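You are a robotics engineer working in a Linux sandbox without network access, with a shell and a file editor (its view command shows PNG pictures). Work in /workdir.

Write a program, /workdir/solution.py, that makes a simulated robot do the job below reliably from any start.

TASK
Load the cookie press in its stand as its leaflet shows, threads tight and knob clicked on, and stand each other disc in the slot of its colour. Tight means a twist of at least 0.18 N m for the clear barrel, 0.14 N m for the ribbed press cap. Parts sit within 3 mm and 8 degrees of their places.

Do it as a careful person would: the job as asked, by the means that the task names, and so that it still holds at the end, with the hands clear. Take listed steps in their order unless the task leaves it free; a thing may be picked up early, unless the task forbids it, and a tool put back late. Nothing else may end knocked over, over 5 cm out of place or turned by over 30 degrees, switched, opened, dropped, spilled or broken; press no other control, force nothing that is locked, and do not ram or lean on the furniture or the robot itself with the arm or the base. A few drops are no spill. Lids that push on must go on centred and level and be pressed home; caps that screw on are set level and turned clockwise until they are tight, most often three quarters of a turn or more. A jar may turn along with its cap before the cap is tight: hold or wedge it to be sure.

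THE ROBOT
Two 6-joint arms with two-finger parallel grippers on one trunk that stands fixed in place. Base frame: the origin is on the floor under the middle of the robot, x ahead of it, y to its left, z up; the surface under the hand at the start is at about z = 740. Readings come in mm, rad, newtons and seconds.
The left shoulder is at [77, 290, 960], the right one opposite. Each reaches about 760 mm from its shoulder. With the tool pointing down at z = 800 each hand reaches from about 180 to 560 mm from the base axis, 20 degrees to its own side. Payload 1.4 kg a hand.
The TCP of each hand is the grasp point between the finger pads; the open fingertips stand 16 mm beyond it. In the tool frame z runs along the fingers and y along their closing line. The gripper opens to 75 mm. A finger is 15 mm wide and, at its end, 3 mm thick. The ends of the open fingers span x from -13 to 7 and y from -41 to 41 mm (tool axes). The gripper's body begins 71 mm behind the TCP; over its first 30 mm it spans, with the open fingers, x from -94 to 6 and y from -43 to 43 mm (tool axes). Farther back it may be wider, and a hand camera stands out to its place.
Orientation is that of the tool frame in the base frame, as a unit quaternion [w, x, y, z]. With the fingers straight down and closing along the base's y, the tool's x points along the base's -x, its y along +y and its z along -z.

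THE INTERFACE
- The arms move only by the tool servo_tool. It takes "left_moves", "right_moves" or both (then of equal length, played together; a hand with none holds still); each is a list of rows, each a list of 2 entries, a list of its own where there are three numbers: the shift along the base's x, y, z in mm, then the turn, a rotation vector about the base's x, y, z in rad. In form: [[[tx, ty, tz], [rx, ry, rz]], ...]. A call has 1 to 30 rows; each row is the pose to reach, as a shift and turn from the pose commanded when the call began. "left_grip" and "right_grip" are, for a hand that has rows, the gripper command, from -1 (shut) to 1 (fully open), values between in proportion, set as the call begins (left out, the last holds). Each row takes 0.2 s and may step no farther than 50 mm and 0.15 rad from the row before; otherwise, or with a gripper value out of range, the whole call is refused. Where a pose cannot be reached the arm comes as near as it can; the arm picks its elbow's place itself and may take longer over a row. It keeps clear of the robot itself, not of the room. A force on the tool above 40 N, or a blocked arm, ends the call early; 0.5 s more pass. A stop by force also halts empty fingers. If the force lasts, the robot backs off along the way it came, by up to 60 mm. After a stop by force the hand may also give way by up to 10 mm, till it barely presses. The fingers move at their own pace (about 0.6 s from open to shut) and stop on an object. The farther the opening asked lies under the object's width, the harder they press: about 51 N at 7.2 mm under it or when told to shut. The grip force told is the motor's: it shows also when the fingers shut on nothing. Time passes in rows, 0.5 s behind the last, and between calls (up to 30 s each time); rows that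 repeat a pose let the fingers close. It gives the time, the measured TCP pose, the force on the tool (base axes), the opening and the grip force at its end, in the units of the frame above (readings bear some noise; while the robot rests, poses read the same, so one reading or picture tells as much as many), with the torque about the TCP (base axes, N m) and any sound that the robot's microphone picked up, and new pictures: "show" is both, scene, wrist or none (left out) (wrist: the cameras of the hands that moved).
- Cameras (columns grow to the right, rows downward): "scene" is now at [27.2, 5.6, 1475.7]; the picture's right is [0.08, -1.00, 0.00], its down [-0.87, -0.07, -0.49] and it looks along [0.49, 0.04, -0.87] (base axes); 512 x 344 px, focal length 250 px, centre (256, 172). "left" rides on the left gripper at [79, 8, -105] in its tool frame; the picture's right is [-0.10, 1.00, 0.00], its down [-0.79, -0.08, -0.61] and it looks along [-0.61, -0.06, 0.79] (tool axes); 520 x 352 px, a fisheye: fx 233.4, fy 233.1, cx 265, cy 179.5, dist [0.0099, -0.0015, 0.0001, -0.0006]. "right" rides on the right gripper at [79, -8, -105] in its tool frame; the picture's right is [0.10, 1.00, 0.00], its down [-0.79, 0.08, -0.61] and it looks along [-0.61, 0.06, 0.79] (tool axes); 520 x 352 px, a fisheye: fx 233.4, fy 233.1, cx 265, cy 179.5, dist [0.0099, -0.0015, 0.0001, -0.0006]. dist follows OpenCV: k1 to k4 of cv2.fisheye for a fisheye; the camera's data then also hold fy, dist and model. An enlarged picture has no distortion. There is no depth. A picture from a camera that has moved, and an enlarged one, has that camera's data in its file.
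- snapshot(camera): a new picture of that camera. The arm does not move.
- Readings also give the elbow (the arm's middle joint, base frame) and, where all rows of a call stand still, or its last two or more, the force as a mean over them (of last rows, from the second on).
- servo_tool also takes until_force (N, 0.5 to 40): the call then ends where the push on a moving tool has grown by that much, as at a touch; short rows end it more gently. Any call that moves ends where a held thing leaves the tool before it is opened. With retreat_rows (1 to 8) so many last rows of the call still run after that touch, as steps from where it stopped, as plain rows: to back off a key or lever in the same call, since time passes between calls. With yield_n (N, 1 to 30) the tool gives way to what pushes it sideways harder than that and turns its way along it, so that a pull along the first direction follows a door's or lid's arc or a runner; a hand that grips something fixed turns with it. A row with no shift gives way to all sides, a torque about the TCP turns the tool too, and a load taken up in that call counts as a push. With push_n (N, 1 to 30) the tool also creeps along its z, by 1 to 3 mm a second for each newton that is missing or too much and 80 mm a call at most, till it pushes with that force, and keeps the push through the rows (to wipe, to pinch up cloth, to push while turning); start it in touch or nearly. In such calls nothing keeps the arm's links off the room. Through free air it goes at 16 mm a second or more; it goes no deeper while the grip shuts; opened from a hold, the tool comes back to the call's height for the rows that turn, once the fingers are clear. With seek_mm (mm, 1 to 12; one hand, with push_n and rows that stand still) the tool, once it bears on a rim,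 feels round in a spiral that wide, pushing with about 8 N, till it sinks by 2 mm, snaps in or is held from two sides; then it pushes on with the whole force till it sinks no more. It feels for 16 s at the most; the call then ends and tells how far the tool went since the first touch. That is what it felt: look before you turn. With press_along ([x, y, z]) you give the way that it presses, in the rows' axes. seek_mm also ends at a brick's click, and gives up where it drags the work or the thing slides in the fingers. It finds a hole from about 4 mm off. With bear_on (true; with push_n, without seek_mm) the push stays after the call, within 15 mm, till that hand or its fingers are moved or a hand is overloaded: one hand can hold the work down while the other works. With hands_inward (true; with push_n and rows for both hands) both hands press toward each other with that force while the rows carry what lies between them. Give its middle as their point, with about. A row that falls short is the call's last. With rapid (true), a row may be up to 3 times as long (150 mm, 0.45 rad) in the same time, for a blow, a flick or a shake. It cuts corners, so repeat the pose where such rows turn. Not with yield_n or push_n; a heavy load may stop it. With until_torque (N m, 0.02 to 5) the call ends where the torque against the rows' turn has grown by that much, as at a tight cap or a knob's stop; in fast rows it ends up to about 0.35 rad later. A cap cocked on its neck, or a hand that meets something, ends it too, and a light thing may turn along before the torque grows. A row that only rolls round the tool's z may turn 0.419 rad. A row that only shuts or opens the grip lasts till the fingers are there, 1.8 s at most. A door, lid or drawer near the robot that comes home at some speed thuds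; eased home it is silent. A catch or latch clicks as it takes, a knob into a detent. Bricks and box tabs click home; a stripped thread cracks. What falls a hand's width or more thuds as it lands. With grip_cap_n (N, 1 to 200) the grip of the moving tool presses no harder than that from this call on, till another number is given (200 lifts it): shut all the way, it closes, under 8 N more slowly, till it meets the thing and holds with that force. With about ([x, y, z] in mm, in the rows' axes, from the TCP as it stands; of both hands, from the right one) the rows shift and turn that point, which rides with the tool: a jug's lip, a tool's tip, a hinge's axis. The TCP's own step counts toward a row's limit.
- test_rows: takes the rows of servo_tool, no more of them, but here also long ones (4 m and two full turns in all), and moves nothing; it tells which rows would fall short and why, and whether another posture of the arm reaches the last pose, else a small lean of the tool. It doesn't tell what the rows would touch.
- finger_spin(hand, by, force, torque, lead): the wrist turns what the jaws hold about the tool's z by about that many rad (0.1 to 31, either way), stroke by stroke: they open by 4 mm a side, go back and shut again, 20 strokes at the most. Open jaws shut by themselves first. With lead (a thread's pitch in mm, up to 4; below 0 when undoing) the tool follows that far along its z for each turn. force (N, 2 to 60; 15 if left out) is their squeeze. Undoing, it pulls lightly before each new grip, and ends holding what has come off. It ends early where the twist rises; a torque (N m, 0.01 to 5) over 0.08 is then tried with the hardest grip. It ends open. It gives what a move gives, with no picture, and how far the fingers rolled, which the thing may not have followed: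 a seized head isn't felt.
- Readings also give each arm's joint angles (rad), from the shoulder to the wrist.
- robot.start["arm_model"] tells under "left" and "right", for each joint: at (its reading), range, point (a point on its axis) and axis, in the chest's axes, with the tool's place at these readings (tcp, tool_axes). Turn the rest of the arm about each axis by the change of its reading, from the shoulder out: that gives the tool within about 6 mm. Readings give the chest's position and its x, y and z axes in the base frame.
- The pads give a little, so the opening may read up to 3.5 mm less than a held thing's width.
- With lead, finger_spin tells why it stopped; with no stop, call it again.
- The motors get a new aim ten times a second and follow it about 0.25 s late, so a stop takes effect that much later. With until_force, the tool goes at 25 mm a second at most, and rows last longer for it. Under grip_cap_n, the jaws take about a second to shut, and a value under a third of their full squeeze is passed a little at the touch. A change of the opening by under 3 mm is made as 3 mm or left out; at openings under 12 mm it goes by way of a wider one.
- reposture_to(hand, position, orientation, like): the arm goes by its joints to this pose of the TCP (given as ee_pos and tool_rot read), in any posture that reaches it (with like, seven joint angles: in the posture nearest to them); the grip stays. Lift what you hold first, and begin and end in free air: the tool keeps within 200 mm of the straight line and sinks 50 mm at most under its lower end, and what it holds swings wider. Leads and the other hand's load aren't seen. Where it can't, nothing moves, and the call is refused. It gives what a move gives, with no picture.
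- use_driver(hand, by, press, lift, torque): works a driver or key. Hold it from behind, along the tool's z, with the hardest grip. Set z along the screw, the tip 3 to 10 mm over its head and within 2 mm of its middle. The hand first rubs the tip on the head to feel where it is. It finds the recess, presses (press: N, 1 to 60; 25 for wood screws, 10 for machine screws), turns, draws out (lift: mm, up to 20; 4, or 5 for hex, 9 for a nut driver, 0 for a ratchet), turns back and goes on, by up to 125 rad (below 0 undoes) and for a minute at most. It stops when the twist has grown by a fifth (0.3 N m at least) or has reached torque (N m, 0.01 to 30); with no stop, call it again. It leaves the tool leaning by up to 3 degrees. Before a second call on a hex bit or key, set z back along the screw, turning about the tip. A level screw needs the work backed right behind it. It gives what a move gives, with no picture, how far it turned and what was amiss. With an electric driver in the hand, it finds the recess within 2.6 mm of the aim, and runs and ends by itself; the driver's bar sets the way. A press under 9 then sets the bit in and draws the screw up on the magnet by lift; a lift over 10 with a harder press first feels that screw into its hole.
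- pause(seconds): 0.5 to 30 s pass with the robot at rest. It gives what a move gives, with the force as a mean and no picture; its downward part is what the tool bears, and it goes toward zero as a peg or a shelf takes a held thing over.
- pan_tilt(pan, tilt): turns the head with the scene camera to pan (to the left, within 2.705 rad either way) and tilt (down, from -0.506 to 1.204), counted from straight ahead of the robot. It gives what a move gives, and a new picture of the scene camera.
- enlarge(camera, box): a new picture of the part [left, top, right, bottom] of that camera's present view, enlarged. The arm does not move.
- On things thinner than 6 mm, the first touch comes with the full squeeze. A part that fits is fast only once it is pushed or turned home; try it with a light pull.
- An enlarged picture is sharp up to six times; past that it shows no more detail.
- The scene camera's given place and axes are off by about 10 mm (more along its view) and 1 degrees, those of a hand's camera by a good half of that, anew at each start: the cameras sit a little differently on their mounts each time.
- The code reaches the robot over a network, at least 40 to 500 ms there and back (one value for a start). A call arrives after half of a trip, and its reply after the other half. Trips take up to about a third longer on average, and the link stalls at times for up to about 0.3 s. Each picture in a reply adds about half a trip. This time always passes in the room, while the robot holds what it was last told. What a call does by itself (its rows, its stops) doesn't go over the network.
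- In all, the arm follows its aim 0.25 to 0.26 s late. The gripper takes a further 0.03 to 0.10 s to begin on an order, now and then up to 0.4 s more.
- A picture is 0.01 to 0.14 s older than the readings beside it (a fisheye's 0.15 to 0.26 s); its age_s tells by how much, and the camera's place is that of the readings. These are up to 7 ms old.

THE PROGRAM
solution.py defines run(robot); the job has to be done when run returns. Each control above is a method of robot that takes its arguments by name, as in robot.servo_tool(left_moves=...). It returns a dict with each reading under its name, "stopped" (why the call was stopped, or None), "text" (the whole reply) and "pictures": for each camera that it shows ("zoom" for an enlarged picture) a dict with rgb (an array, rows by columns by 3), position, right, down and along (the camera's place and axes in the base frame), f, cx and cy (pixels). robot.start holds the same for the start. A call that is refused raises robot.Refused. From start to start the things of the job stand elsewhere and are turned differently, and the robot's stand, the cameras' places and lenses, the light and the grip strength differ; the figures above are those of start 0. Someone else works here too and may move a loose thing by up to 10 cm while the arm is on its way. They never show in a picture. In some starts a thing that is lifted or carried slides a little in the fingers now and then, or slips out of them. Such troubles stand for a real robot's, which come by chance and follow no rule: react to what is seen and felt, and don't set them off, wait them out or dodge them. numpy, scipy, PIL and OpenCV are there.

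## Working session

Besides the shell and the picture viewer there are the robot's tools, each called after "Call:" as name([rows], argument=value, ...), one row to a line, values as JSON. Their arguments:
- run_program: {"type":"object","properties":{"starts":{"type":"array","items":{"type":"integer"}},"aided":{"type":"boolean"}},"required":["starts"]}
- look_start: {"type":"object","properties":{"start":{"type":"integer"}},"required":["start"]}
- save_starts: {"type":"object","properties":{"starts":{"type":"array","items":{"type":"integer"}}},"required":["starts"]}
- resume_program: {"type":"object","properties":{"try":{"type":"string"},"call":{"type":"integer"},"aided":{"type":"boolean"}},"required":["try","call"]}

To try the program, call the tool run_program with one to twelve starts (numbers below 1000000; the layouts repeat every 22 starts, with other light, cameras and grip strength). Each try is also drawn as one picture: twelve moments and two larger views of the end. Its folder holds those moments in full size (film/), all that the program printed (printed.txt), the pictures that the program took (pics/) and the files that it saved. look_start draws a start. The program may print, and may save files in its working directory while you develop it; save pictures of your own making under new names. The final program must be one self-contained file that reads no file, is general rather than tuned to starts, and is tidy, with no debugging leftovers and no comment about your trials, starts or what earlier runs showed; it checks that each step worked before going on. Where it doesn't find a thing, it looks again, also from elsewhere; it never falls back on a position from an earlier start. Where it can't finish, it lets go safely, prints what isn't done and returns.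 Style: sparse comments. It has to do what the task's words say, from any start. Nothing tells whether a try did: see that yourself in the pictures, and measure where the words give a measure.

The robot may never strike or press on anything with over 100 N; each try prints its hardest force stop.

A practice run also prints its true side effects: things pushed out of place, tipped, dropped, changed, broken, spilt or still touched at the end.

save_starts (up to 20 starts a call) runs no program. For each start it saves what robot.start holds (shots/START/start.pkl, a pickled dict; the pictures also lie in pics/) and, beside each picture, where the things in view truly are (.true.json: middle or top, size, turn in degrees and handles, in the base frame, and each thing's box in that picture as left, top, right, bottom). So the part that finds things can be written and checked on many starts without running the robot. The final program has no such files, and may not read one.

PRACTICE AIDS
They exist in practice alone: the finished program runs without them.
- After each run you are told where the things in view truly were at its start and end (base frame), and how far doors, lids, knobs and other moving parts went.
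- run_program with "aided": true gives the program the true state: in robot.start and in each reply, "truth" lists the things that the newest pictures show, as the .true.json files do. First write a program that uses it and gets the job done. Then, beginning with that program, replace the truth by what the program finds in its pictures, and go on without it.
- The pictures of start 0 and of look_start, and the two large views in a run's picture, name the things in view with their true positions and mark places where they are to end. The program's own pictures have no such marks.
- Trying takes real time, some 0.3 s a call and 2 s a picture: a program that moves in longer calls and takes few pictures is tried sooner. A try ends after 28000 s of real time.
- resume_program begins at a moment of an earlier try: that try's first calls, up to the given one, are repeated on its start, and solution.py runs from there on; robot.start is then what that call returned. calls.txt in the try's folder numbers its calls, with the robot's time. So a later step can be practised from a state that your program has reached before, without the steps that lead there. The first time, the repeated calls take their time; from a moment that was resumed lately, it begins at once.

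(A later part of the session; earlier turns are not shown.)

View /tmp/a.png

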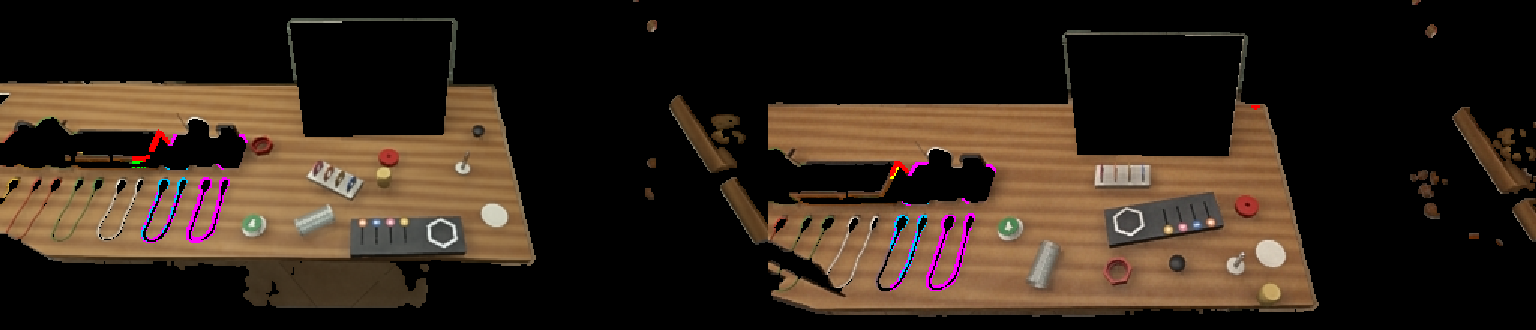

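```bash
cd /workdir && ls && ls dev && cat dev/sol_slip2.py && cat solution.py | head -30 && wc -l src/*.py
```

```text
dev
pics
runs
shots
solution.py
src
start0
__pycache__
b1.py
b2.py
b3.py
backlash.py
brief.py
build.py
bundle.py
dahl.py
devjob.py
env
err.py
events.py
fing.py
fric.py
fric2.py
joints.py
kin0.py
lagfit.py
layouts.py
mont.py
path.py
pl0.py
reach.py
rec.py
rect.py
refit.py
slides.py
sol_drop.py
sol_main.py
sol_slip.py
sol_slip2.py
sol_tamp.py
solution_045.py
standfit.py
stiff.py
sub.py
sv0.py
sv1.py
sv2.py
sv3.py
sv4.py
synth.py
t_absent.py
t_astray.py
t_astray3.py
t_astray_set.py
t_body.py
t_fallplan.py
t_fingers.py
t_first.py
t_load.py
t_map.py
t_one.py
t_plans.py
t_pocket.py
t_rim.py
t_seek.py
t_seek2.py
t_tone.py
t_x.py
t_zooms.py
tr.py
truth.py
truth_0.json
truth_1.json
truth_10.json
truth_11.json
truth_12.json
truth_13.json
truth_14.json
truth_15.json
truth_16.json
truth_17.json
truth_18.json
truth_19.json
truth_2.json
truth_20.json
truth_21.json
truth_3.json
truth_4.json
truth_5.json
truth_6.json
truth_7.json
truth_8.json
truth_9.json
tw.py
x0.py
x1.py
import sys;sys.path[:0]=['/workdir/src','/workdir/dev']
from devjob import *
SETS=[['clear barrel','piston','fish disc'],['tree disc','palm knob','dough log'],['clear barrel','shell disc','press cap'],['dough log','nozzle ring','star disc'],['clear barrel','heart disc','palm knob']]
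class Slip(Dev):
    """Drops early in a carry, where the real slips come."""
    def drop(s,arm,path):
        arm.follow(path,grip=min(arm.width+14,75),hold=2,free=False);arm.grip(0);s.note('INJECT drop',arm.load[0].name,arm.tool()[:3,3])
        raise Trouble('injected')
    def lift(s,arm):
        name=arm.load[0].name
        s.seen[name]=s.seen.get(name,0)+1
        s.due=name in s.drops and (name!='clear barrel' or s.seen[name]>1 or s.rng.uniform()<0.6)
        if s.due: s.drops.remove(name)
        super().lift(arm)
        if s.due and s.rng.uniform()<0.35:
            s.due=False;s.drop(arm,[arm.q]*2)
    def travel(s,arm,goal,opening=None):
        if arm.load and s.due and goal.ndim==2:
            s.due=False
            for o in s.arms:
                if o is not arm: s.park(o)
            arm.aim();stops=route(arm,arm.joints(goal)[0],arm.width,s.world.obstacles(arm.load[0]),arm.load)
            fine=[q for a,b in zip([arm.q]+stops,stops) for q in np.linspace(a,b,int(np.abs(b-a).max()/0.03)+2)[1:]]
            k=min(int(s.rng.uniform(3,18)),len(fine)-1);arm.parked=False;arm.swing(fine[k%6:k+1:6],hold=1)
            s.drop(arm,fine[k:k+6:2])
        super().travel(arm,goal,opening)
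def run(robot):
    j,resumed=make(robot,Slip);n=int(os.getcwd().split('start')[-1])
    if not resumed: j.rng=np.random.default_rng(n);j.drops=list(SETS[n%len(SETS)]);j.seen={};j.due=False
    try:
        if not resumed: j.start()
        j.work()
        j.note('DONE')
    except Exception as e:
        j.note('CRASH',repr(e));print(traceback.format_exc()[-600:] if not isinstance(e,Trouble) else e);j.give_up()
import sys;sys.path[:0]=['/workdir/src','/workdir/dev']
from devjob import *
SETS=[['clear barrel','piston','fish disc'],['tree disc','palm knob','dough log'],['clear barrel','shell disc','press cap'],['dough log','nozzle ring','star disc'],['clear barrel','heart disc','palm knob']]
class Slip(Dev):
    """Drops early in a carry, where the real slips come."""
    def drop(s,arm,path):
        arm.follow(path,grip=min(arm.width+14,75),hold=2,free=False);arm.grip(0);s.note('INJECT drop',arm.load[0].name,arm.tool()[:3,3])
        raise Trouble('injected')
    def lift(s,arm):
        name=arm.load[0].name
        s.seen[name]=s.seen.get(name,0)+1
        s.due=name in s.drops and (name!='clear barrel' or s.seen[name]>1 or s.rng.uniform()<0.6)
        if s.due: s.drops.remove(name)
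        super().lift(arm)
        if s.due and s.rng.uniform()<0.35:
            s.due=False;s.drop(arm,[arm.q]*2)
    def travel(s,arm,goal,opening=None):
        if arm.load and s.due and goal.ndim==2:
            s.due=False
            for o in s.arms:
                if o is not arm: s.park(o)
            arm.aim();stops=route(arm,arm.joints(goal)[0],arm.width,s.world.obstacles(arm.load[0]),arm.load)
            fine=[q for a,b in zip([arm.q]+stops,stops) for q in np.linspace(a,b,int(np.abs(b-a).max()/0.03)+2)[1:]]
            k=min(int(s.rng.uniform(3,18)),len(fine)-1);arm.parked=False;arm.swing(fine[k%6:k+1:6],hold=1)
            s.drop(arm,fine[k:k+6:2])
        super().travel(arm,goal,opening)
def run(robot):
    j,resumed=make(robot,Slip);n=int(os.getcwd().split('start')[-1])
    if not resumed: j.rng=np.random.default_rng(n);j.drops=list(SETS[n%len(SETS)]);j.seen={};j.due=False
    try:
   355 src/arm.py
    51 src/cam.py
   231 src/fit.py
   668 src/job.py
    90 src/kin.py
   190 src/plan.py
   187 src/shape.py
   519 src/survey.py
   353 src/world.py
  2644 total
```

```bash
cd /workdir && cat src/job.py
```

```text
from plan import *
from contextlib import suppress
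from itertools import product


PADS = np.array([0.0, 0.0, 10.0])


class Job:
    def __init__(self, robot):
        self.robot, self.belief = robot, Belief()
        self.world = World(self.belief)
        self.survey = Survey(robot, self.world)
        self.arms = [Arm(robot, side, self.belief) for side in ('left', 'right')]
        self.taken = None

    def note(self, *words, **things):
        pass

    # moving about

    def travel(self, arm, goal, opening=None):
        """Takes the arm to a pose, or to joint readings, around whatever stands in the way."""
        parking = goal.ndim == 1
        for other in self.arms:
            if other is not arm and not parking:
                self.park(other)
        arm.aim()
        points = self.world.obstacles(*(arm.load or ())[:1])
        stops = route(arm, goal if parking else arm.joints(goal)[0], max(arm.width, opening or 0), points, arm.load)
        if stops is None:
            raise Trouble('no free way for the arm')
        arm.parked = False
        self.must(arm.swing(stops, grip=opening, hold=int(not parking)))

    def must(self, reply):
        if reply['stopped']:
            raise Trouble(reply['stopped'])
        return reply

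    def park(self, arm):
        if not arm.parked:
            self.travel(arm, arm.aside)
            arm.parked = True

    def look_around(self):
        for arm in self.arms:
            self.park(arm)
        for pan in (0.0, 0.3, -0.3):
            self.survey.shoot(pan)
            if self.survey.read(*(arm.load[0] for arm in self.arms if arm.load)):
                self.note('survey', {p.name: p.T is not None and np.r_[p.centre(), np.degrees(np.arccos(p.T[2, 2].clip(-1, 1)))].round().astype(int).tolist() for p in self.world.parts.values() if not p.home and p not in self.world.pockets.values()})
                return
        raise Trouble('the stand is not in sight')

    def start(self):
        for arm in self.arms:
            found = arm.find_fingers()
            self.must(arm.swing([arm.aside]))
            arm.parked = True
            if not (found or arm.find_fingers()):
                raise Trouble(f'the {arm.side} camera does not show its fingers')
        self.look_around()
        self.persist(self.calibrate)

    def calibrate(self, mishaps):
        """Each hand looks at the stand from two sides, which ties the arms and the head to it."""
        for arm in self.arms:
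            for turn in (-40, 40):
                self.travel(arm, self.viewpoint(arm, turn + 8 * mishaps))
                view = arm.wide()
                self.see_stand(arm, view, radius=48 + 14 * mishaps)
            arm.palette = Palette(view, self.survey.palette)
        self.survey.bystanders = None
        return self.survey.read()

    def viewpoint(self, arm, turn):
        target = apply(self.belief.stand(), DECK * UP)
        d = target - SH[arm.side]
        yaw = np.degrees(np.arctan2(d[1], d[0])) + turn
        poses = [pose(target - R @ (arm.mount[:3, 3] + reach * ry(0.2) @ arm.mount[:3, 2]), R)
                 for reach in (290, 340, 400, 470) for tilt in (0, 15, 30) for R in (hand(yaw, tilt), hand(yaw - turn / 2, tilt))]
        points = self.world.obstacles()
        costs = [pose_cost(arm, lifted(T, -35), 75, points, 35) + 0.15 * i for i, T in enumerate(poses)]
        if not np.isfinite(min(costs)):
            raise Trouble('no place to look from')
        return poses[int(np.argmin(costs))]

    # looking with the hand

    def blocks(self, arm, *leave):
        held = placed(arm.tool() @ arm.load[1], arm.load[0].cover) if arm.load and arm.load[0] not in leave else []
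        near = [s for p in self.world.parts.values() if p.T is not None and p not in leave
                and np.linalg.norm(p.centre() - arm.tool()[:3, 3]) < 260 for s in placed(p.T, p.cover)]
        return arm.blocks() + held + near

    def around(self, seat):
        return apply(self.belief.stand(), spokes(8) * (42 if seat[2, 2] > 0.5 else 55) + seat[:3, 3] * [1, 1, 0] + 28 * UP)

    def see_stand(self, arm, view, radius=None):
        """Finds the stand, with the parts that sit fast in it, and so learns the arm's errors too."""
        self.belief.loosen_stand(0.3, 0.15)
        fast = [p for p in self.world.parts.values() if p.home and p.name in ('nozzle ring', 'clear barrel', 'press cap')]
        shape = Group([(self.survey.stand_shape, pose())] + [(p.shape, p.seat) for p in fast])
        blocks = self.blocks(arm, *fast)
        guess, others = self.belief.stand(), []
        for last in (False, True):
            prior, update = self.belief.sight(arm.camera, self.belief.stand, np.zeros((6, 6)))
            fix = search(shape, view, guess, prior, blocks, radius, others)
            others = [fix.T]
            self.note('stand', fix=fix, shape=shape, view=view, blocks=blocks, was=guess, prior=prior, arm=arm)
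            if fix.support > 0.6 or last:
                break
            self.belief.touched(arm.side)
            self.belief.loosen_stand(2, 1)
        if fix.support < 0.4 or fix.count < 20:
            raise Trouble('the stand is not where it was')
        update(fix)
        view.T = arm.camera()
        self.world.settle()

    def see_part(self, arm, part, unsure=7.0):
        """Finds a resting part from close by. It is taken to rest flat unless a leaning pose fits clearly better."""
        def attempt(guess, lean):
            lies = abs(guess[2, 2]) < 0.5
            others = swivelled(guess, part.centre(guess), (-8, 8) if unsure > 3 and (len(part.likes) == 6 or lies) else ())
            if lies and part.name == 'clear barrel':
                prior = spread(unsure, lean / 4, lean / 4, unsure)
                return search(barrel_outline(), view, guess, prior, blocks, others=others, rough=True), lambda fix: fix.T
            own = spread(unsure, 0.3 + lean / 4 + unsure / 10, lean, unsure)
            prior, update = self.belief.sight(arm.camera, lambda x: guess, own)
            return search(part.shape, view, guess, prior, blocks, others=others), update

        def merit(found):
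            return found[0].support - 0.08 * part.astray * max(self.world.misfit(part, found[0].T) - 4, 0)

        view = arm.close_up(np.vstack([apply(part.T, part.body) + 2.5 * unsure * u for u in spokes(4)]))
        blocks, guesses, part.rivals = arm.blocks() + self.world.screens(part), [part.T] + part.rivals, []
        if part.astray and unsure > 5 and part.name != 'clear barrel':
            guesses += [T for score, T in self.survey.stray_poses(part, view, arm.palette, part.centre()) if score > 0.8]
        lean = 5.0 if part.name == 'dough log' else max(part.height / 60, 0.3)
        fix, update = flat = max((attempt(guess, lean) for guess in guesses), key=merit)
        if unsure > 3 and (part.astray or fix.support < 0.5):
            if part.name == 'piston':
                guesses += [pose(T[:3, 3], rot(a * np.cross(T[:3, 2], UP)) @ T[:3, :3]) for T in guesses for a in (0.25, 0.5)]
            leaning = max((attempt(guess, 11) for guess in guesses), key=merit)
            self.note('leaning', merit(flat), merit(leaning), len(guesses))
            if merit(leaning) > max(merit(flat) + 0.14, 0.5):
                fix, update = leaning
        self.note(part.name, fix=fix, shape=part.shape, view=view, blocks=blocks, was=part.T, arm=arm)
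        if fix.support <= 0.3:
            if part.name in HUES:
                part.astray = part.disowned = False
            raise Trouble(f'the {part.name} is not where it was')
        part.T = update(fix)
        self.world.track_rest()

    def see_spare(self, arm, part):
        """Finds a disc by the holder that it stands in, and makes sure of its colour."""
        world, guess = self.world, self.world.holder
        view = arm.close_up(apply(guess, box((-105, 105), (-42, 42), (0, 50))))
        blocks = self.blocks(arm)
        prior, update = self.belief.sight(arm.camera, lambda x: guess, spread(12, 1, 0.2, 4))
        fix = search(self.survey.holder_shape, view, guess, prior, blocks, 20, [guess @ pose((x, 0, 0)) for x in (-36, 36)])
        self.note('holder', fix=fix, shape=self.survey.holder_shape, view=view, blocks=blocks, was=guess, prior=prior, arm=arm)
        if fix.support < 0.4:
            raise Trouble('the holder is not where it was')
        world.holder, world.holder_seen_close = update(fix), True
        world.settle()
        view.T = arm.camera()
        hue = rim_hue(arm.palette, view, part.T)
        self.note('hue', hue)
        vivid = np.linalg.norm(hue) > 0.7
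        if vivid and max(HUES, key=lambda name: hue @ HUES[name]) != part.name or part.astray and not vivid:
            inmates = list(world.pockets.values())
            for inmate in inmates:
                world.unseat(inmate)
            self.survey.fill_pockets(inmates, lambda T: rim_hue(arm.palette, view, T))
            part.astray = part.disowned = world.loose(part)
            raise Trouble(f'the {part.name} is not where it was')

    def examine(self, part):
        """Looks at a loose part from where nothing hides it, and tells the top of the lying barrel from its foot."""
        points, screens, looks = self.world.obstacles(), self.world.screens(part), []
        for arm, yaw, tilt in product(self.arms, range(-120, 121, 10), range(-12, 40, 12)):
            R = hand(yaw, tilt)
            sight = R @ ry(0.35) @ arm.mount[:3, 2]
            T = pose(part.centre() - R @ arm.mount[:3, 3] - 215 * sight, R)
            if not part.doubtful() or abs(sight @ part.T[:3, 2]) < 0.13:
                looks.append((pose_cost(arm, T, 75, points, 10) + 8 * unseen(arm, T, part, screens) + (tilt / 20)**2, arm, T))
        cost, arm, T = min(looks, key=lambda look: look[0])
        if np.isfinite(cost):
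            self.travel(arm, T, 75)
            self.see_part(arm, part)
        if np.isfinite(cost) and part.doubtful():
            score = uprightness(part, *(arm.close_up(apply(S, cylinder(24, -4, 12))) for S in (part.T, part.T @ part.flip)))
            self.note('ends', score, part.T[:3, 2])
            part.T = part.T @ part.flip if score < 0 else part.T
            part.ends_known, part.doubt = abs(score) >= part.doubt, max(part.doubt - 0.06, 0)
        part.examined = True

    def see_load(self, arm, view):
        """Finds how the part sits in the fingers."""
        part, H = arm.load
        T, blocks = arm.tool() @ H, arm.blocks()
        both = np.kron(np.eye(2), arm.tool()[:3, :3])
        tight = both @ np.diag(np.array([0.7, 0.4, 0.7, *np.radians([0.5, 0.8, 0.5])])**2) @ both.T
        fix = refine(part.shape, [view], T, tight, blocks, (2, 1.2, 0.8, 0.5, 0.5), plain=True)
        for drop, margin in ((0, 1.08), (9, 1.2), (18, 1.2)):
            S = lifted(T, -drop)
            free = search(part.shape, view, S, spread(3, 3, 3, 5), blocks, plain=True,
                          others=swivelled(S, S[:3, 3], (-6, 6) if len(part.likes) == 6 else ()))
            if free.count > margin * fix.count + 2:
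                self.note('slid', drop, fix.count, free.count)
                fix = free
        self.note('held ' + part.name, fix=fix, shape=part.shape, view=view, blocks=blocks, was=T)
        if fix.support > 0.35:
            arm.load = part, inv(arm.tool()) @ fix.T

    def inspect(self, arm, part, put_there=True):
        """Whether the part is down in the seat that it was last carried to."""
        slot = part.slot
        seat, part.seat = seat_of(self.world, part, slot)[0], None
        part.T = self.belief.stand() @ seat
        view = arm.close_up(np.vstack([apply(part.T, part.body), self.around(seat)]))
        self.see_stand(arm, view)
        T, part.T = self.belief.stand() @ seat, None
        blocks = arm.blocks() + placed(self.belief.stand(), self.survey.stand_shape.solids)
        blocks += [s for p in self.world.parts.values() if p.seat is not None for s in placed(p.T, p.shape.solids)]
        fix = search(part.shape, view, T, spread(1.5, 4, 4, 3), blocks)
        self.note('seated ' + part.name, fix=fix, shape=part.shape, view=view, blocks=blocks, was=T, arm=arm)
        found, high = fix.T, fix.support > (0.3 if part.name == 'nozzle ring' else 0.5) and between(T, fix.T)[2] > 2.8
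        if part.name == 'tree disc':
            found = disc_on_ring(arm.palette, view, T, arm.blocks())
            there = found is not None
            high = there and between(T, found)[2] > 13
            self.note('on ring', there and (inv(T) @ found)[:3, 2:])
        elif part.name in HUES:
            there = suits(part.name, rim_hue(arm.palette, view, T)) and (put_there or fix.support > 0.45)
        elif part.name == 'dough log':
            there = dough_in_barrel(arm.palette, view, T, put_there)
        else:
            there = fix.support > (0.3 if put_there else 0.5)
        if there:
            part.seat = inv(self.belief.stand()) @ found if high else seat
            part.home = not high and slot is None and part.name not in FASTENED
            if part.name in HUES:
                self.world.lodgers[self.world.slots[part.name] if slot is None else slot] = part
        part.astray |= not there
        self.world.settle()
        return there and not high

    def hunt(self, part):
        """Looks with the hands for a part that the head doesn't see: in its seat, and all around."""
        part.astray = part.disowned = True
        for arm, turn in product(self.arms, (-40, 40)):
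            self.travel(arm, self.viewpoint(arm, turn), 75)
            if part.sent:
                self.inspect(arm, part, put_there=False)
            if part.T is None:
                self.survey.seek(part, [arm.wide()], arm.close_up, arm.palette)
            if part.T is not None:
                return
        part.disowned, part.hunts = False, part.hunts + 1
        raise Trouble(f'the {part.name} is not in sight')

    # taking and leaving

    def touch_down(self, arm, tool, middle, look):
        """Sets the fingertips down beside a disc that lies flat."""
        for again in range(4):
            if again:
                self.must(arm.go(lifted(tool(), 24)))
            self.must(arm.go(arm.poised(tool(), 10), step=7, hold=2))
            look(1.5)
            arm.trim(middle, apply(tool(), middle), 0.7, 6, dipping=True)
            self.must(arm.dip(middle, apply(tool(), middle)[2] - 3))
            self.belief.touched(arm.side)
            off = apply(arm.tool(), middle) - apply(tool(), middle)
            self.note('touched', off, arm.reply[arm.side + '_force'])
            if np.linalg.norm(off[:2]) < 2 + 0.5 * again and off[2] < 1.5 + 0.3 * again:
                return

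    def grasp(self, part, option):
        """Shuts the fingers on a resting part; gives up early if it lies otherwise than the plan took it to."""
        arm, grip = option.arm, option.grip

        def tool():
            return part.T @ option.like @ grip.G

        def look(unsure):
< truncated lines 292-364 >
...)), hold=1))
        self.belief.touched(arm.side)

    def set_down(self, option, T):
        arm, part = option.arm, option.arm.load[0]

        def tool(h):
            return lifted(T @ option.like @ inv(arm.load[1]), h)

        self.travel(arm, tool(25))
        self.see_load(arm, arm.close_up(apply(arm.tool() @ arm.load[1], part.body)))
        self.must(arm.go(tool(7), hold=1))
        if between(tool(7), arm.tool())[2] < 5:
            self.must(arm.go(tool(-3), step=3, hold=1, free=False))
        self.note('set down', between(tool(0), arm.tool()))
        self.let_go(arm, option.grip, 20)
        part.T = pose((part.centre() - part.centre(T)) * [1, 1, 0]) @ T

    def insert(self, option, slot):
        """Brings the held part into its seat, as far as it goes with a push. False if it doesn't go in."""
        arm, part = option.arm, option.arm.load[0]
        seat, entry = seat_of(self.world, part, slot)
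        short = SHORT.get(part.name, 0)

        def tool(h):
            return lifted(self.belief.stand() @ seat @ option.like @ inv(arm.load[1]), h)

        def look():
            view = arm.close_up(np.vstack([self.around(seat), apply(arm.tool() @ arm.load[1], part.body)]))
            if option.grip.kind != 'faces':
                self.see_load(arm, view)
            self.see_stand(arm, view)

        def gap():
            return apply(arm.tool(), foot())[2] - apply(tool(0), foot())[2]

        def foot():
            body = apply(arm.tool() @ arm.load[1], part.body)
            return apply(inv(arm.tool()), body[body[:, 2] < body[:, 2].min() + 3].mean(0))

        self.travel(arm, tool(entry + 28))
        look()
        for shift in np.vstack([np.zeros((2, 3)), 1.3 * spokes(3), 2.2 * spokes(5, 1)]):
            self.must(arm.go(arm.poised(tool(entry), 8), step=7, hold=2))
            if gap() > entry + 16:
                return False
            look()
            arm.trim(foot(), apply(tool(entry), foot()) + shift, 0.5, 6, dipping=True)
            self.note('poised', between(tool(entry), arm.tool()))
            self.must(arm.dip(foot(), apply(tool(entry), foot())[2] - (3 if entry - short < 3 else 8)))
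            self.note('dipped', between(tool(entry), arm.tool()), arm.reply[arm.side + '_force'])
            self.belief.touched(arm.side)
            if entry - short < 3 or gap() < entry - (3.6 if part.name in TWIST else 2.2):
                break
            self.must(arm.go(tool(entry + 24)))
        else:
            return False
        if part.name == 'tree disc':
            look()
            arm.trim(foot(), apply(tool(short), foot()), 0.4, 8)
            self.note('trimmed', between(tool(short), arm.tool()), arm.reply[arm.side + '_force'])
        else:
            self.must(arm.go(tool(short), step=6, hold=1, free=False))
            self.note('down', between(tool(short), arm.tool()), arm.reply[arm.side + '_force'], sounds(arm.reply))
            if short and np.linalg.norm(between(tool(short), arm.tool())[:3]) > 6.5:
                self.must(arm.go(lifted(arm.tool(), 10), tool(entry + 10), step=7))
                return False
        if part.name not in SHORT:
            self.must(arm.follow([arm.joints(tool(max(gap() - 3, 0)))[0]] * 2, press=(0, 3), hold=2))
            self.note('pressed', between(tool(short), arm.tool()), arm.reply[arm.side + '_force'], sounds(arm.reply))
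        part.seat = seat
        return True

    def click(self, option, part):
        """Pushes the knob on, harder and harder, till it is heard to snap or bears more than a loose one could."""
        arm = option.arm
        q = arm.joints(self.belief.stand() @ part.seat @ option.like @ inv(arm.load[1]))[0]
        for force in (6, 11, 15, 18, 22, 26, 31):
            reply = arm.follow([q] * 2, press=(force - 3, force), hold=2)
            self.note('pressed', force, between(arm.tool_at(q), arm.tool()), arm.reply[arm.side + '_force'], sounds(reply), reply['stopped'])
            if 'snap' in reply['text']:
                return True
        return reply[arm.side + '_force'][2] > 27

    def twist(self, arm, axis, wanted):
        """Winds the wrist up against the thread; whether it bore this twist over the joints' friction."""
        before, start = arm.tool(), arm.aim()
        about = apply(arm.read @ inv(before), axis)
        for angle in np.arange(0.05, 0.24, 0.02):
            reply = self.must(arm.send([pose(about, rot(-angle * arm.to_read(UP))) @ pose(-about) @ start] * 3))
            lever = (arm.tool()[:3, 3] - axis) / 1000
            torque = (reply[arm.side + '_wrist_torque'] + np.cross(lever, reply[arm.side + '_force']))[2] - 0.12
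            self.note('twist', angle, torque, between(before, arm.tool()))
            if torque >= wanted:
                return True
        return False

    def screw(self, option, part, degrees):
        """Turns the part stroke by stroke, clockwise or, below zero, back. True if it came tight."""
        arm, grip, H = option.arm, option.grip, option.arm.load[1]
        T = self.belief.stand() @ part.seat @ option.like
        first, last = stroke_range(arm, grip, lifted(T, 11), self.world.obstacles(part))[::int(np.sign(degrees))]
        self.note('strokes', first, last)

        def state():
            now = inv(T) @ arm.tool() @ H
            return np.degrees(np.arctan2(now[1, 0], now[0, 0])) * T[2, 2], now[2, 3] * T[2, 2], np.hypot(*now[:2, 3])

        def turn(to, step, h):
            angles = np.linspace(state()[0], to, int(abs(to - state()[0]) / step) + 2)[1:]
            return [arm.joints(lifted(S @ inv(H), h))[0] for S in swivelled(T, T[:3, 3], angles)]

        turned, height = 0, state()[1]
        for _ in range(40):
            start, h, _ = state()
            reply = arm.follow(turn(last, 6.5, h), **(dict(press=4, until_torque=0.25) if degrees > 0 else {}))
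            self.note('stroke', between(T, arm.tool() @ H), reply['stopped'], 100 * np.array(reply[arm.side + '_wrist_torque']), reply[arm.side + '_force'], sounds(reply))
            if degrees > 0 and not turned and (state()[1] > 8.5 or state()[2] > 6.5):
                self.lift(arm)
                raise Trouble(f'the {part.name} rides on the rim')
            tight = degrees > 0 and reply['stopped'] and self.twist(arm, T[:3, 3], TWIST[part.name] + 0.18)
            turned += abs(state()[0] - start)
            if tight or turned > abs(degrees):
                return bool(tight)
            if abs(state()[0] - last) < 15:
                arm.send([fk(arm.side, arm.q)[0]] * 2, grip=opening_for(grip) - 6, grip_cap_n=200)
                H = inv(grip.G)
                arm.load = part, H
                self.must(arm.follow(turn(first, 7.8, max(height - np.sign(degrees) * PITCH * turned / 360, 0))))
                arm.grip(0, grip_cap_n=part.force)
            if not grip.holds(arm.width):
                break
        return False

    def fasten(self, option):
        """Screws or clicks the part that is held in its seat, lets it go and checks on it."""
        arm, part = option.arm, option.arm.load[0]
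        fast = self.screw(option, part, 1350) if part.name in TWIST else part.name != 'palm knob' or self.click(option, part)
        if part.name in TWIST and not fast and option.grip.holds(arm.width):
            self.lift(arm)
            if part.name == 'clear barrel':
                arm.load, part.ends_known = (part, arm.load[1] @ part.flip), True
                self.taken.grip = min(part.grips, key=lambda g: np.abs(g.G - part.flip @ option.grip.G).max())
            raise Trouble(f'the thread of the {part.name} does not take')
        self.let_go(arm, option.grip, 20, part.name in SHORT)
        if not self.inspect(arm, part):
            part.cocked = part.name in TWIST and part.seat is not None
            raise Trouble(f'the {part.name} is not down in its seat')
        if not fast:
            raise Trouble(f'the {part.name} is not fast')
        part.home = part.slot is None

    # the job

    def back_off(self, arm):
        arm.go(lifted(arm.tool(), 25), hold=3, free=False)

    def recover(self):
        """Gets the hands clear after a mishap, and finds out afresh where everything is."""
        for arm in self.arms:
            part = arm.load and arm.load[0]
            if part and part.seat is not None:
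                self.let_go(arm, self.taken.grip, 20)
            elif not arm.parked:
                self.back_off(arm)
            if arm.load and not self.taken.grip.holds(arm.width):
                seat = self.belief.stand() @ seat_of(self.world, part, part.slot)[0]
                near = part.sent and np.linalg.norm(between(seat, arm.tool() @ arm.load[1])[:2]) < 60
                arm.load, part.astray = None, True
                arm.grip(75, grip_cap_n=200)
                if near:
                    self.inspect(arm, part, put_there=False)
        self.world.settle()
        self.look_around()

    def carry(self, part, aside):
        """Takes a part one stage nearer to its place, or aside. True if it was carried anywhere."""
        arm = next((a for a in self.arms if a.load), None)
        if arm is None and part.T is None:
            return self.hunt(part)
        if arm is None and self.world.loose(part) and not part.examined and (part.astray or part.doubtful()):
            self.examine(part)
        if arm is None and not aside and part.name in STACK and (others := in_the_way(self.world, self.arms, part)):
            return self.place(others[0], aside=True)
        move = plan_move(self.world, self.arms, part, arm and {(arm, self.taken.grip): self.taken}, aside)
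        if not np.isfinite(move.cost):
            raise Trouble(f'no way to take the {part.name} to its place')
        self.note('plan', part.name, move.take.arm.side, move.take.grip.kind, move.take.grip.tilt, move.take.cost, move.leave.cost,
                  move.slot, None if move.spot is None else move.spot[:3, 2:])
        if arm is None and not self.grasp(part, move.take):
            return False
        part.slot, part.sent = move.slot, move.spot is None
        if part.name in FASTENED and part.seat is not None:
            part.seat = seat_of(self.world, part)[0]
            if not part.cocked:
                return self.fasten(move.take)
            self.screw(move.take, part, -1000)
            part.cocked = False
        if arm is None:
            self.lift(move.take.arm)
        if move.spot is not None:
            self.set_down(move.leave, move.spot)
        elif self.insert(move.leave, move.slot):
            self.fasten(move.leave)
        else:
            self.back_off(move.leave.arm)
            if part.name in STACK:
                self.carry(part, aside=True)
            raise Trouble(f'the {part.name} does not go in')
        return True

    def persist(self, step):
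        """Repeats a step till it tells that it is done, and recovers after each mishap."""
        mishaps, shaken = 0, False
        for _ in range(24):
            try:
                if shaken:
                    self.recover()
                shaken = False
                if step(mishaps):
                    return
            except (Trouble, self.robot.Refused) as why:
                self.note('TROUBLE', why)
                mishaps, shaken = mishaps + 1, True
                if mishaps > 5:
                    raise
        raise Trouble('the work does not get on')

    def place(self, part, aside=False):
        def step(mishaps):
            self.save(part.name)
            part.astray |= mishaps > 1
            return part.home or aside and part in self.world.lodgers.values() or self.carry(part, aside) and aside

        self.persist(step)

    def free_spares(self):
        """Spare discs that the press would hem in are taken out beforehand, and wait in the slots of others."""
        world = self.world
        for _ in HUES:
            hindered = {p: hindrance(world, self.arms, p) for p in world.pockets.values()}
            spare = max(hindered, key=hindered.get, default=None)
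            if spare is None or hindered[spare] < (3 if other_slots(world, spare) else 9):
                return
            self.place(spare, aside=True)
            if spare.astray and spare.seat is None and plan_move(world, self.arms, spare, aside=True).slot is not None:
                self.place(spare, aside=True)

    def urgency(self, spare):
        """First go the discs that need a free slot on their way, then those that wait in the slot of another."""
        move = Move({}, {}) if spare.T is None else plan_move(self.world, self.arms, spare)
        return np.isfinite(move.cost) * (1 + 2 * (move.slot is not None) + (spare.seat is not None))

    def work(self):
        world = self.world
        spares = [world.parts[name] for name in HUES]
        for part in map(world.parts.get, STACK):
            if part.name == 'clear barrel' and not part.home:
                self.free_spares()
            self.place(part)
        while spares := [p for p in spares if not p.home]:
            self.place(max((p for p in spares if world.slots[p.name] not in world.lodgers), key=self.urgency))
        for arm in self.arms:
            self.park(arm)

    def put_down(self, arm):
        """Leaves the held part on the table, however it lies in the fingers."""
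        part, H = arm.load
        points, poses = self.world.obstacles(), []
        for spot, yaw, tilt in product(free_spots(self.world, self.arms, part, 50), range(-90, 91, 30), (0, 20, 40)):
            R = hand(yaw, tilt)
            body = apply(pose(R=R) @ H, part.body)
            poses.append(pose(spot - [*body.mean(0)[:2], min(body[:, 2].min(), -20) - 12], R))
        self.travel(arm, min(poses, key=lambda T: pose_cost(arm, T, 75, points, 30)))
        arm.go(lifted(arm.tool(), -14), step=4, free=False)

    def give_up(self):
        """Puts down what is held and takes the hands away."""
        for arm in self.arms:
            with suppress(Exception):
                if arm.load and arm.load[0].seat is None and self.taken.grip.holds(arm.width):
                    self.carry(arm.load[0], aside=True)
            with suppress(Exception):
                if arm.load and arm.load[0].seat is None and self.taken.grip.holds(arm.width):
                    self.put_down(arm)
                if arm.load:
                    self.let_go(arm, self.taken.grip, 30)
            with suppress(Exception):
                if not arm.parked:
                    self.back_off(arm)
                self.park(arm)


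def run(robot):
    job = Job(robot)
    try:
        job.start()
        job.work()
    except Exception as why:
        job.give_up()
        print(f'Stopped: {why}. Not done:', ', '.join(p.name for p in job.world.parts.values() if not p.home) or 'nothing')


def sounds(reply):
    return [l for l in reply['text'].split('\n') if not l.startswith(('left', 'right', 'time', 'chest', 'head pan', 'stopped'))]
```

```bash
cd /workdir && cat dev/devjob.py && sed -n 285,368p src/job.py && diff <(cat solution.py) dev/sol_slip2.py && echo same
```

```text
import sys;sys.path[:0]=['/workdir/src','/workdir/dev']
from job import *
from rec import Rec
from bundle import crop
import pickle,glob,os,time,traceback
from PIL import Image
def fmt(w):
    if isinstance(w,np.ndarray) and w.shape==(6,): return '[%.1f %.1f %.1f|%.1f %.1f %.1f]'%(*w[:3],*np.degrees(w[3:]))
    if isinstance(w,np.ndarray): return str(w.round(1).tolist())
    if isinstance(w,(float,np.floating)): return '%.2f'%w
    return str(w)[:330]
SKIP={'either_way','results','claims','rests','lag','radius','height','robot','belief','world','survey','arms','parts','shape','grips','points','body','planes','cover','likes','stand_shape','holder_shape','sheets','load','reply','lens','log','k','force','stand_points','lodgers','pockets','taken','flip'}
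class Dev(Job):
    def __init__(s,robot):
        super().__init__(robot);s.log=open('notes.txt','w');s.k=0;os.makedirs('fits',exist_ok=True)
    def note(s,*w,fix=None,shape=None,view=None,blocks=(),was=None,prior=None,arm=None):
        t=f'{s.robot.n:3d} {s.robot.time:5.0f} '+' '.join(map(fmt,w))
        if fix is not None:
            t+=f' sup {fix.support:.2f}/{fix.count} '+fmt(between(was,fix.T));s.k+=1
            Image.fromarray(crop(view,shape,fix.T,blocks)).save(f'fits/{s.robot.n:03d}_{s.k}_{w[0].replace(" ","_")}.jpg',quality=88)
            with open('fits.pkl','ab') as f: pickle.dump((s.robot.n,w[0],{k:v for k,v in view.__dict__.items() if k!='blurred'},fix.T,was,blocks,dict(prior=prior,cov=fix.cov,support=fix.support,x=s.belief.x.copy(),arm=arm and {k:np.copy(getattr(arm,k)) for k in('side','q','way','bend','mount','width','command')})),f)
        print(t,file=s.log,flush=True)
    def objects(s): return [s,s.belief,s.world,s.survey,*s.arms,*s.world.parts.values()]
    def save(s,label):
        st=[{k:v for k,v in o.__dict__.items() if k not in SKIP} for o in s.objects()]
        loads=[a.load and (a.load[0].name,a.load[1],a.load[0].grips.index(s.taken.grip),s.taken.like) for a in s.arms]
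        pickle.dump((st,loads,s.robot.n,[{k:p.name for k,p in d.items()} for d in (s.world.lodgers,s.world.pockets)]),open(f'state_{s.robot.n:03d}_{s.robot.time:.1f}.pkl','wb'));s.note('== save',label)
    def restore(s,f):
        data,loads,n,lodgers=pickle.load(open(f,'rb'))
        for o,d in zip(s.objects(),data): o.__dict__.update({k:v for k,v in d.items() if k not in SKIP})
        if getattr(s.survey,'rest',None) is not None and s.world.rest is None: s.world.rest=s.survey.rest
        for a,l in zip(s.arms,loads):
            a.load=l and (s.world.parts[l[0]],l[1])
            if l: s.taken=Option(0,a,a.load[0].grips[l[2]],l[3])
        s.world.lodgers,s.world.pockets=({k:s.world.parts[p] for k,p in d.items()} for d in lodgers)
        s.robot.n=n;s.note('restored',f)
def make(robot,cls=None,state=None):
    """A job for a fresh start, or for a resumed one."""
    r=Rec(robot);t=robot.start['time_s']
    if t==0: return (cls or Dev)(r),False
    st=os.getcwd().split('start')[-1]
    fs=[f for f in glob.glob(f'/workdir/runs/*_start{st}/state_*.pkl') if -.1<t-float(f[:-4].split('_')[-1])<25]
    now=robot.start
    fs=[f for f in sorted(fs,key=lambda f:(float(f[:-4].split('_')[-1]),f)) if np.abs(pickle.load(open(f,'rb'))[0][4]['read'][:3,3]-now['left_ee_pos']).max()<3]
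    first=[d for d in sorted(glob.glob(f'/workdir/runs/*_start{st}/log.pkl')) if os.path.getsize(d)>1e5 and pickle.load(open(d,'rb'))[2]['time_s']==0][-1]
    r.start=pickle.load(open(first,'rb'))[2]
    j=(cls or Dev)(r);j.restore(state or fs[-1])
    for a in j.arms: a.take(now)
    return j,True
def offline(run,n=None):
    """The job as saved in a run, at the last save up to call n."""
    from rec import load
    d=glob.glob('/workdir/runs/'+run)[-1];log=load(d)
    class R: start=log[0][2];n=0;time=0
    cwd=os.getcwd();os.makedirs('/tmp/off',exist_ok=True);os.chdir('/tmp/off');j=Dev(R)
    j.restore([f for f in sorted(glob.glob(d+'/state_*')) if n is None or int(f.split('_')[-2])<=n][-1]);os.chdir(cwd)
    return j,log
        """Shuts the fingers on a resting part; gives up early if it lies otherwise than the plan took it to."""
        arm, grip = option.arm, option.grip

        def tool():
            return part.T @ option.like @ grip.G

        def look(unsure):
            if unseen(arm, arm.tool(), part, self.world.screens(part)) < 0.6:
                self.see_part(arm, part, unsure)
            elif unsure > 3:
                with suppress(Trouble):
                    self.see_stand(arm, arm.wide())

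        planned, rise = tool(), rise_over(part, part.T, tool())
        blind = unseen(arm, lifted(planned, rise), part, self.world.screens(part)) > 0.4
        if blind and self.world.loose(part) and not part.examined:
            self.examine(part)
            return False
        self.travel(arm, lifted(planned, rise), opening_for(grip))
        if part.seat is not None:
            self.see_stand(arm, arm.close_up(self.around(part.seat)))
        elif part in self.world.pockets.values():
            self.see_spare(arm, part)
        else:
            look(3.5 if part.examined else 7.0)
        if np.linalg.norm(between(planned, tool()) * [1, 1, 1, 80, 80, 80]) > 16:
            return False
        grip.failures += part.astray
        thin = part.height < 5 and grip.kind == 'above' and (part.seat is None or part.name == 'tree disc')
        if thin and part.seat is None and part.T[2, 2]**2 > 0.99 and not self.world.on_rest(part):
            self.touch_down(arm, tool, apply(inv(grip.G), 1.5 * UP), look)
        else:
            self.must(arm.go(lifted(tool(), rise - 16), step=9, hold=1))
            arm.trim(PADS, apply(tool(), PADS), 2, 3)
            self.must(arm.go(tool(), step=7, hold=2))
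            if thin:
                look(1.0)
            for again in range(4):
                if again and between(tool(), arm.tool())[2] > 9:
                    grip.failures += 1
                    raise Trouble(f'the hand does not get down to the {part.name}')
                if abs(between(tool(), arm.tool())[2]) > (0.9 if thin else 2):
                    self.must(arm.go(lifted(tool(), 12), hold=1))
                    self.must(arm.go(tool(), step=5, hold=2))
            arm.relax()
            arm.trim(PADS, apply(tool(), PADS), 1.2, 4)
            if thin and between(tool(), arm.tool())[2] > 1.5:
                arm.dip(PADS, apply(tool(), PADS)[2])
        self.note('at grasp', between(tool(), arm.tool()))
        arm.grip(0, grip_cap_n=part.force)
        self.note('gripped', arm.width, arm.reply[arm.side + '_grasp_force'], between(tool(), arm.tool()))
        if not grip.holds(arm.width):
            arm.grip(opening_for(grip), grip_cap_n=200)
            part.disowned = True
            if part in self.world.pockets.values():
                self.world.unseat(part)
            raise Trouble(f'the fingers missed the {part.name}')
        grip.failures = 0
        centre = pose(grip.G[:3, 3] * [0, 0, 1] if grip.kind != 'faces' else grip.G[:3, 3])
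        wanted = inv(grip.G) @ centre
        off = between(wanted, inv(arm.tool()) @ part.T @ option.like @ centre) * [1, 0, 1, 0, 1, 0]
        arm.load, self.taken = (part, nudge(wanted, off) @ inv(centre)), option
        return True

    def lift(self, arm):
        part, H = arm.load
        rise = rise_over(part, arm.tool() @ H, arm.tool())
        if part.seat is not None:
            rise = max(rise, seat_of(self.world, part)[1] + 10)
        self.world.unseat(part)
        self.belief.touched(arm.side)
        self.must(arm.go(lifted(arm.tool(), 8), lifted(arm.tool(), rise + 4), step=14))

    def let_go(self, arm, grip, rise, hold_still=False):
        part, H = arm.load
        part.T, part.examined, arm.load = arm.tool() @ H, False, None
        if not hold_still:
            self.must(arm.relax())
        self.must(arm.grip(opening_for(grip), grip_cap_n=200))
        self.must(arm.go(lifted(arm.tool(), max(rise, rise_over(part, part.T, arm.tool()))), hold=1))
        self.belief.touched(arm.side)

    def set_down(self, option, T):
        arm, part = option.arm, option.arm.load[0]
same
```

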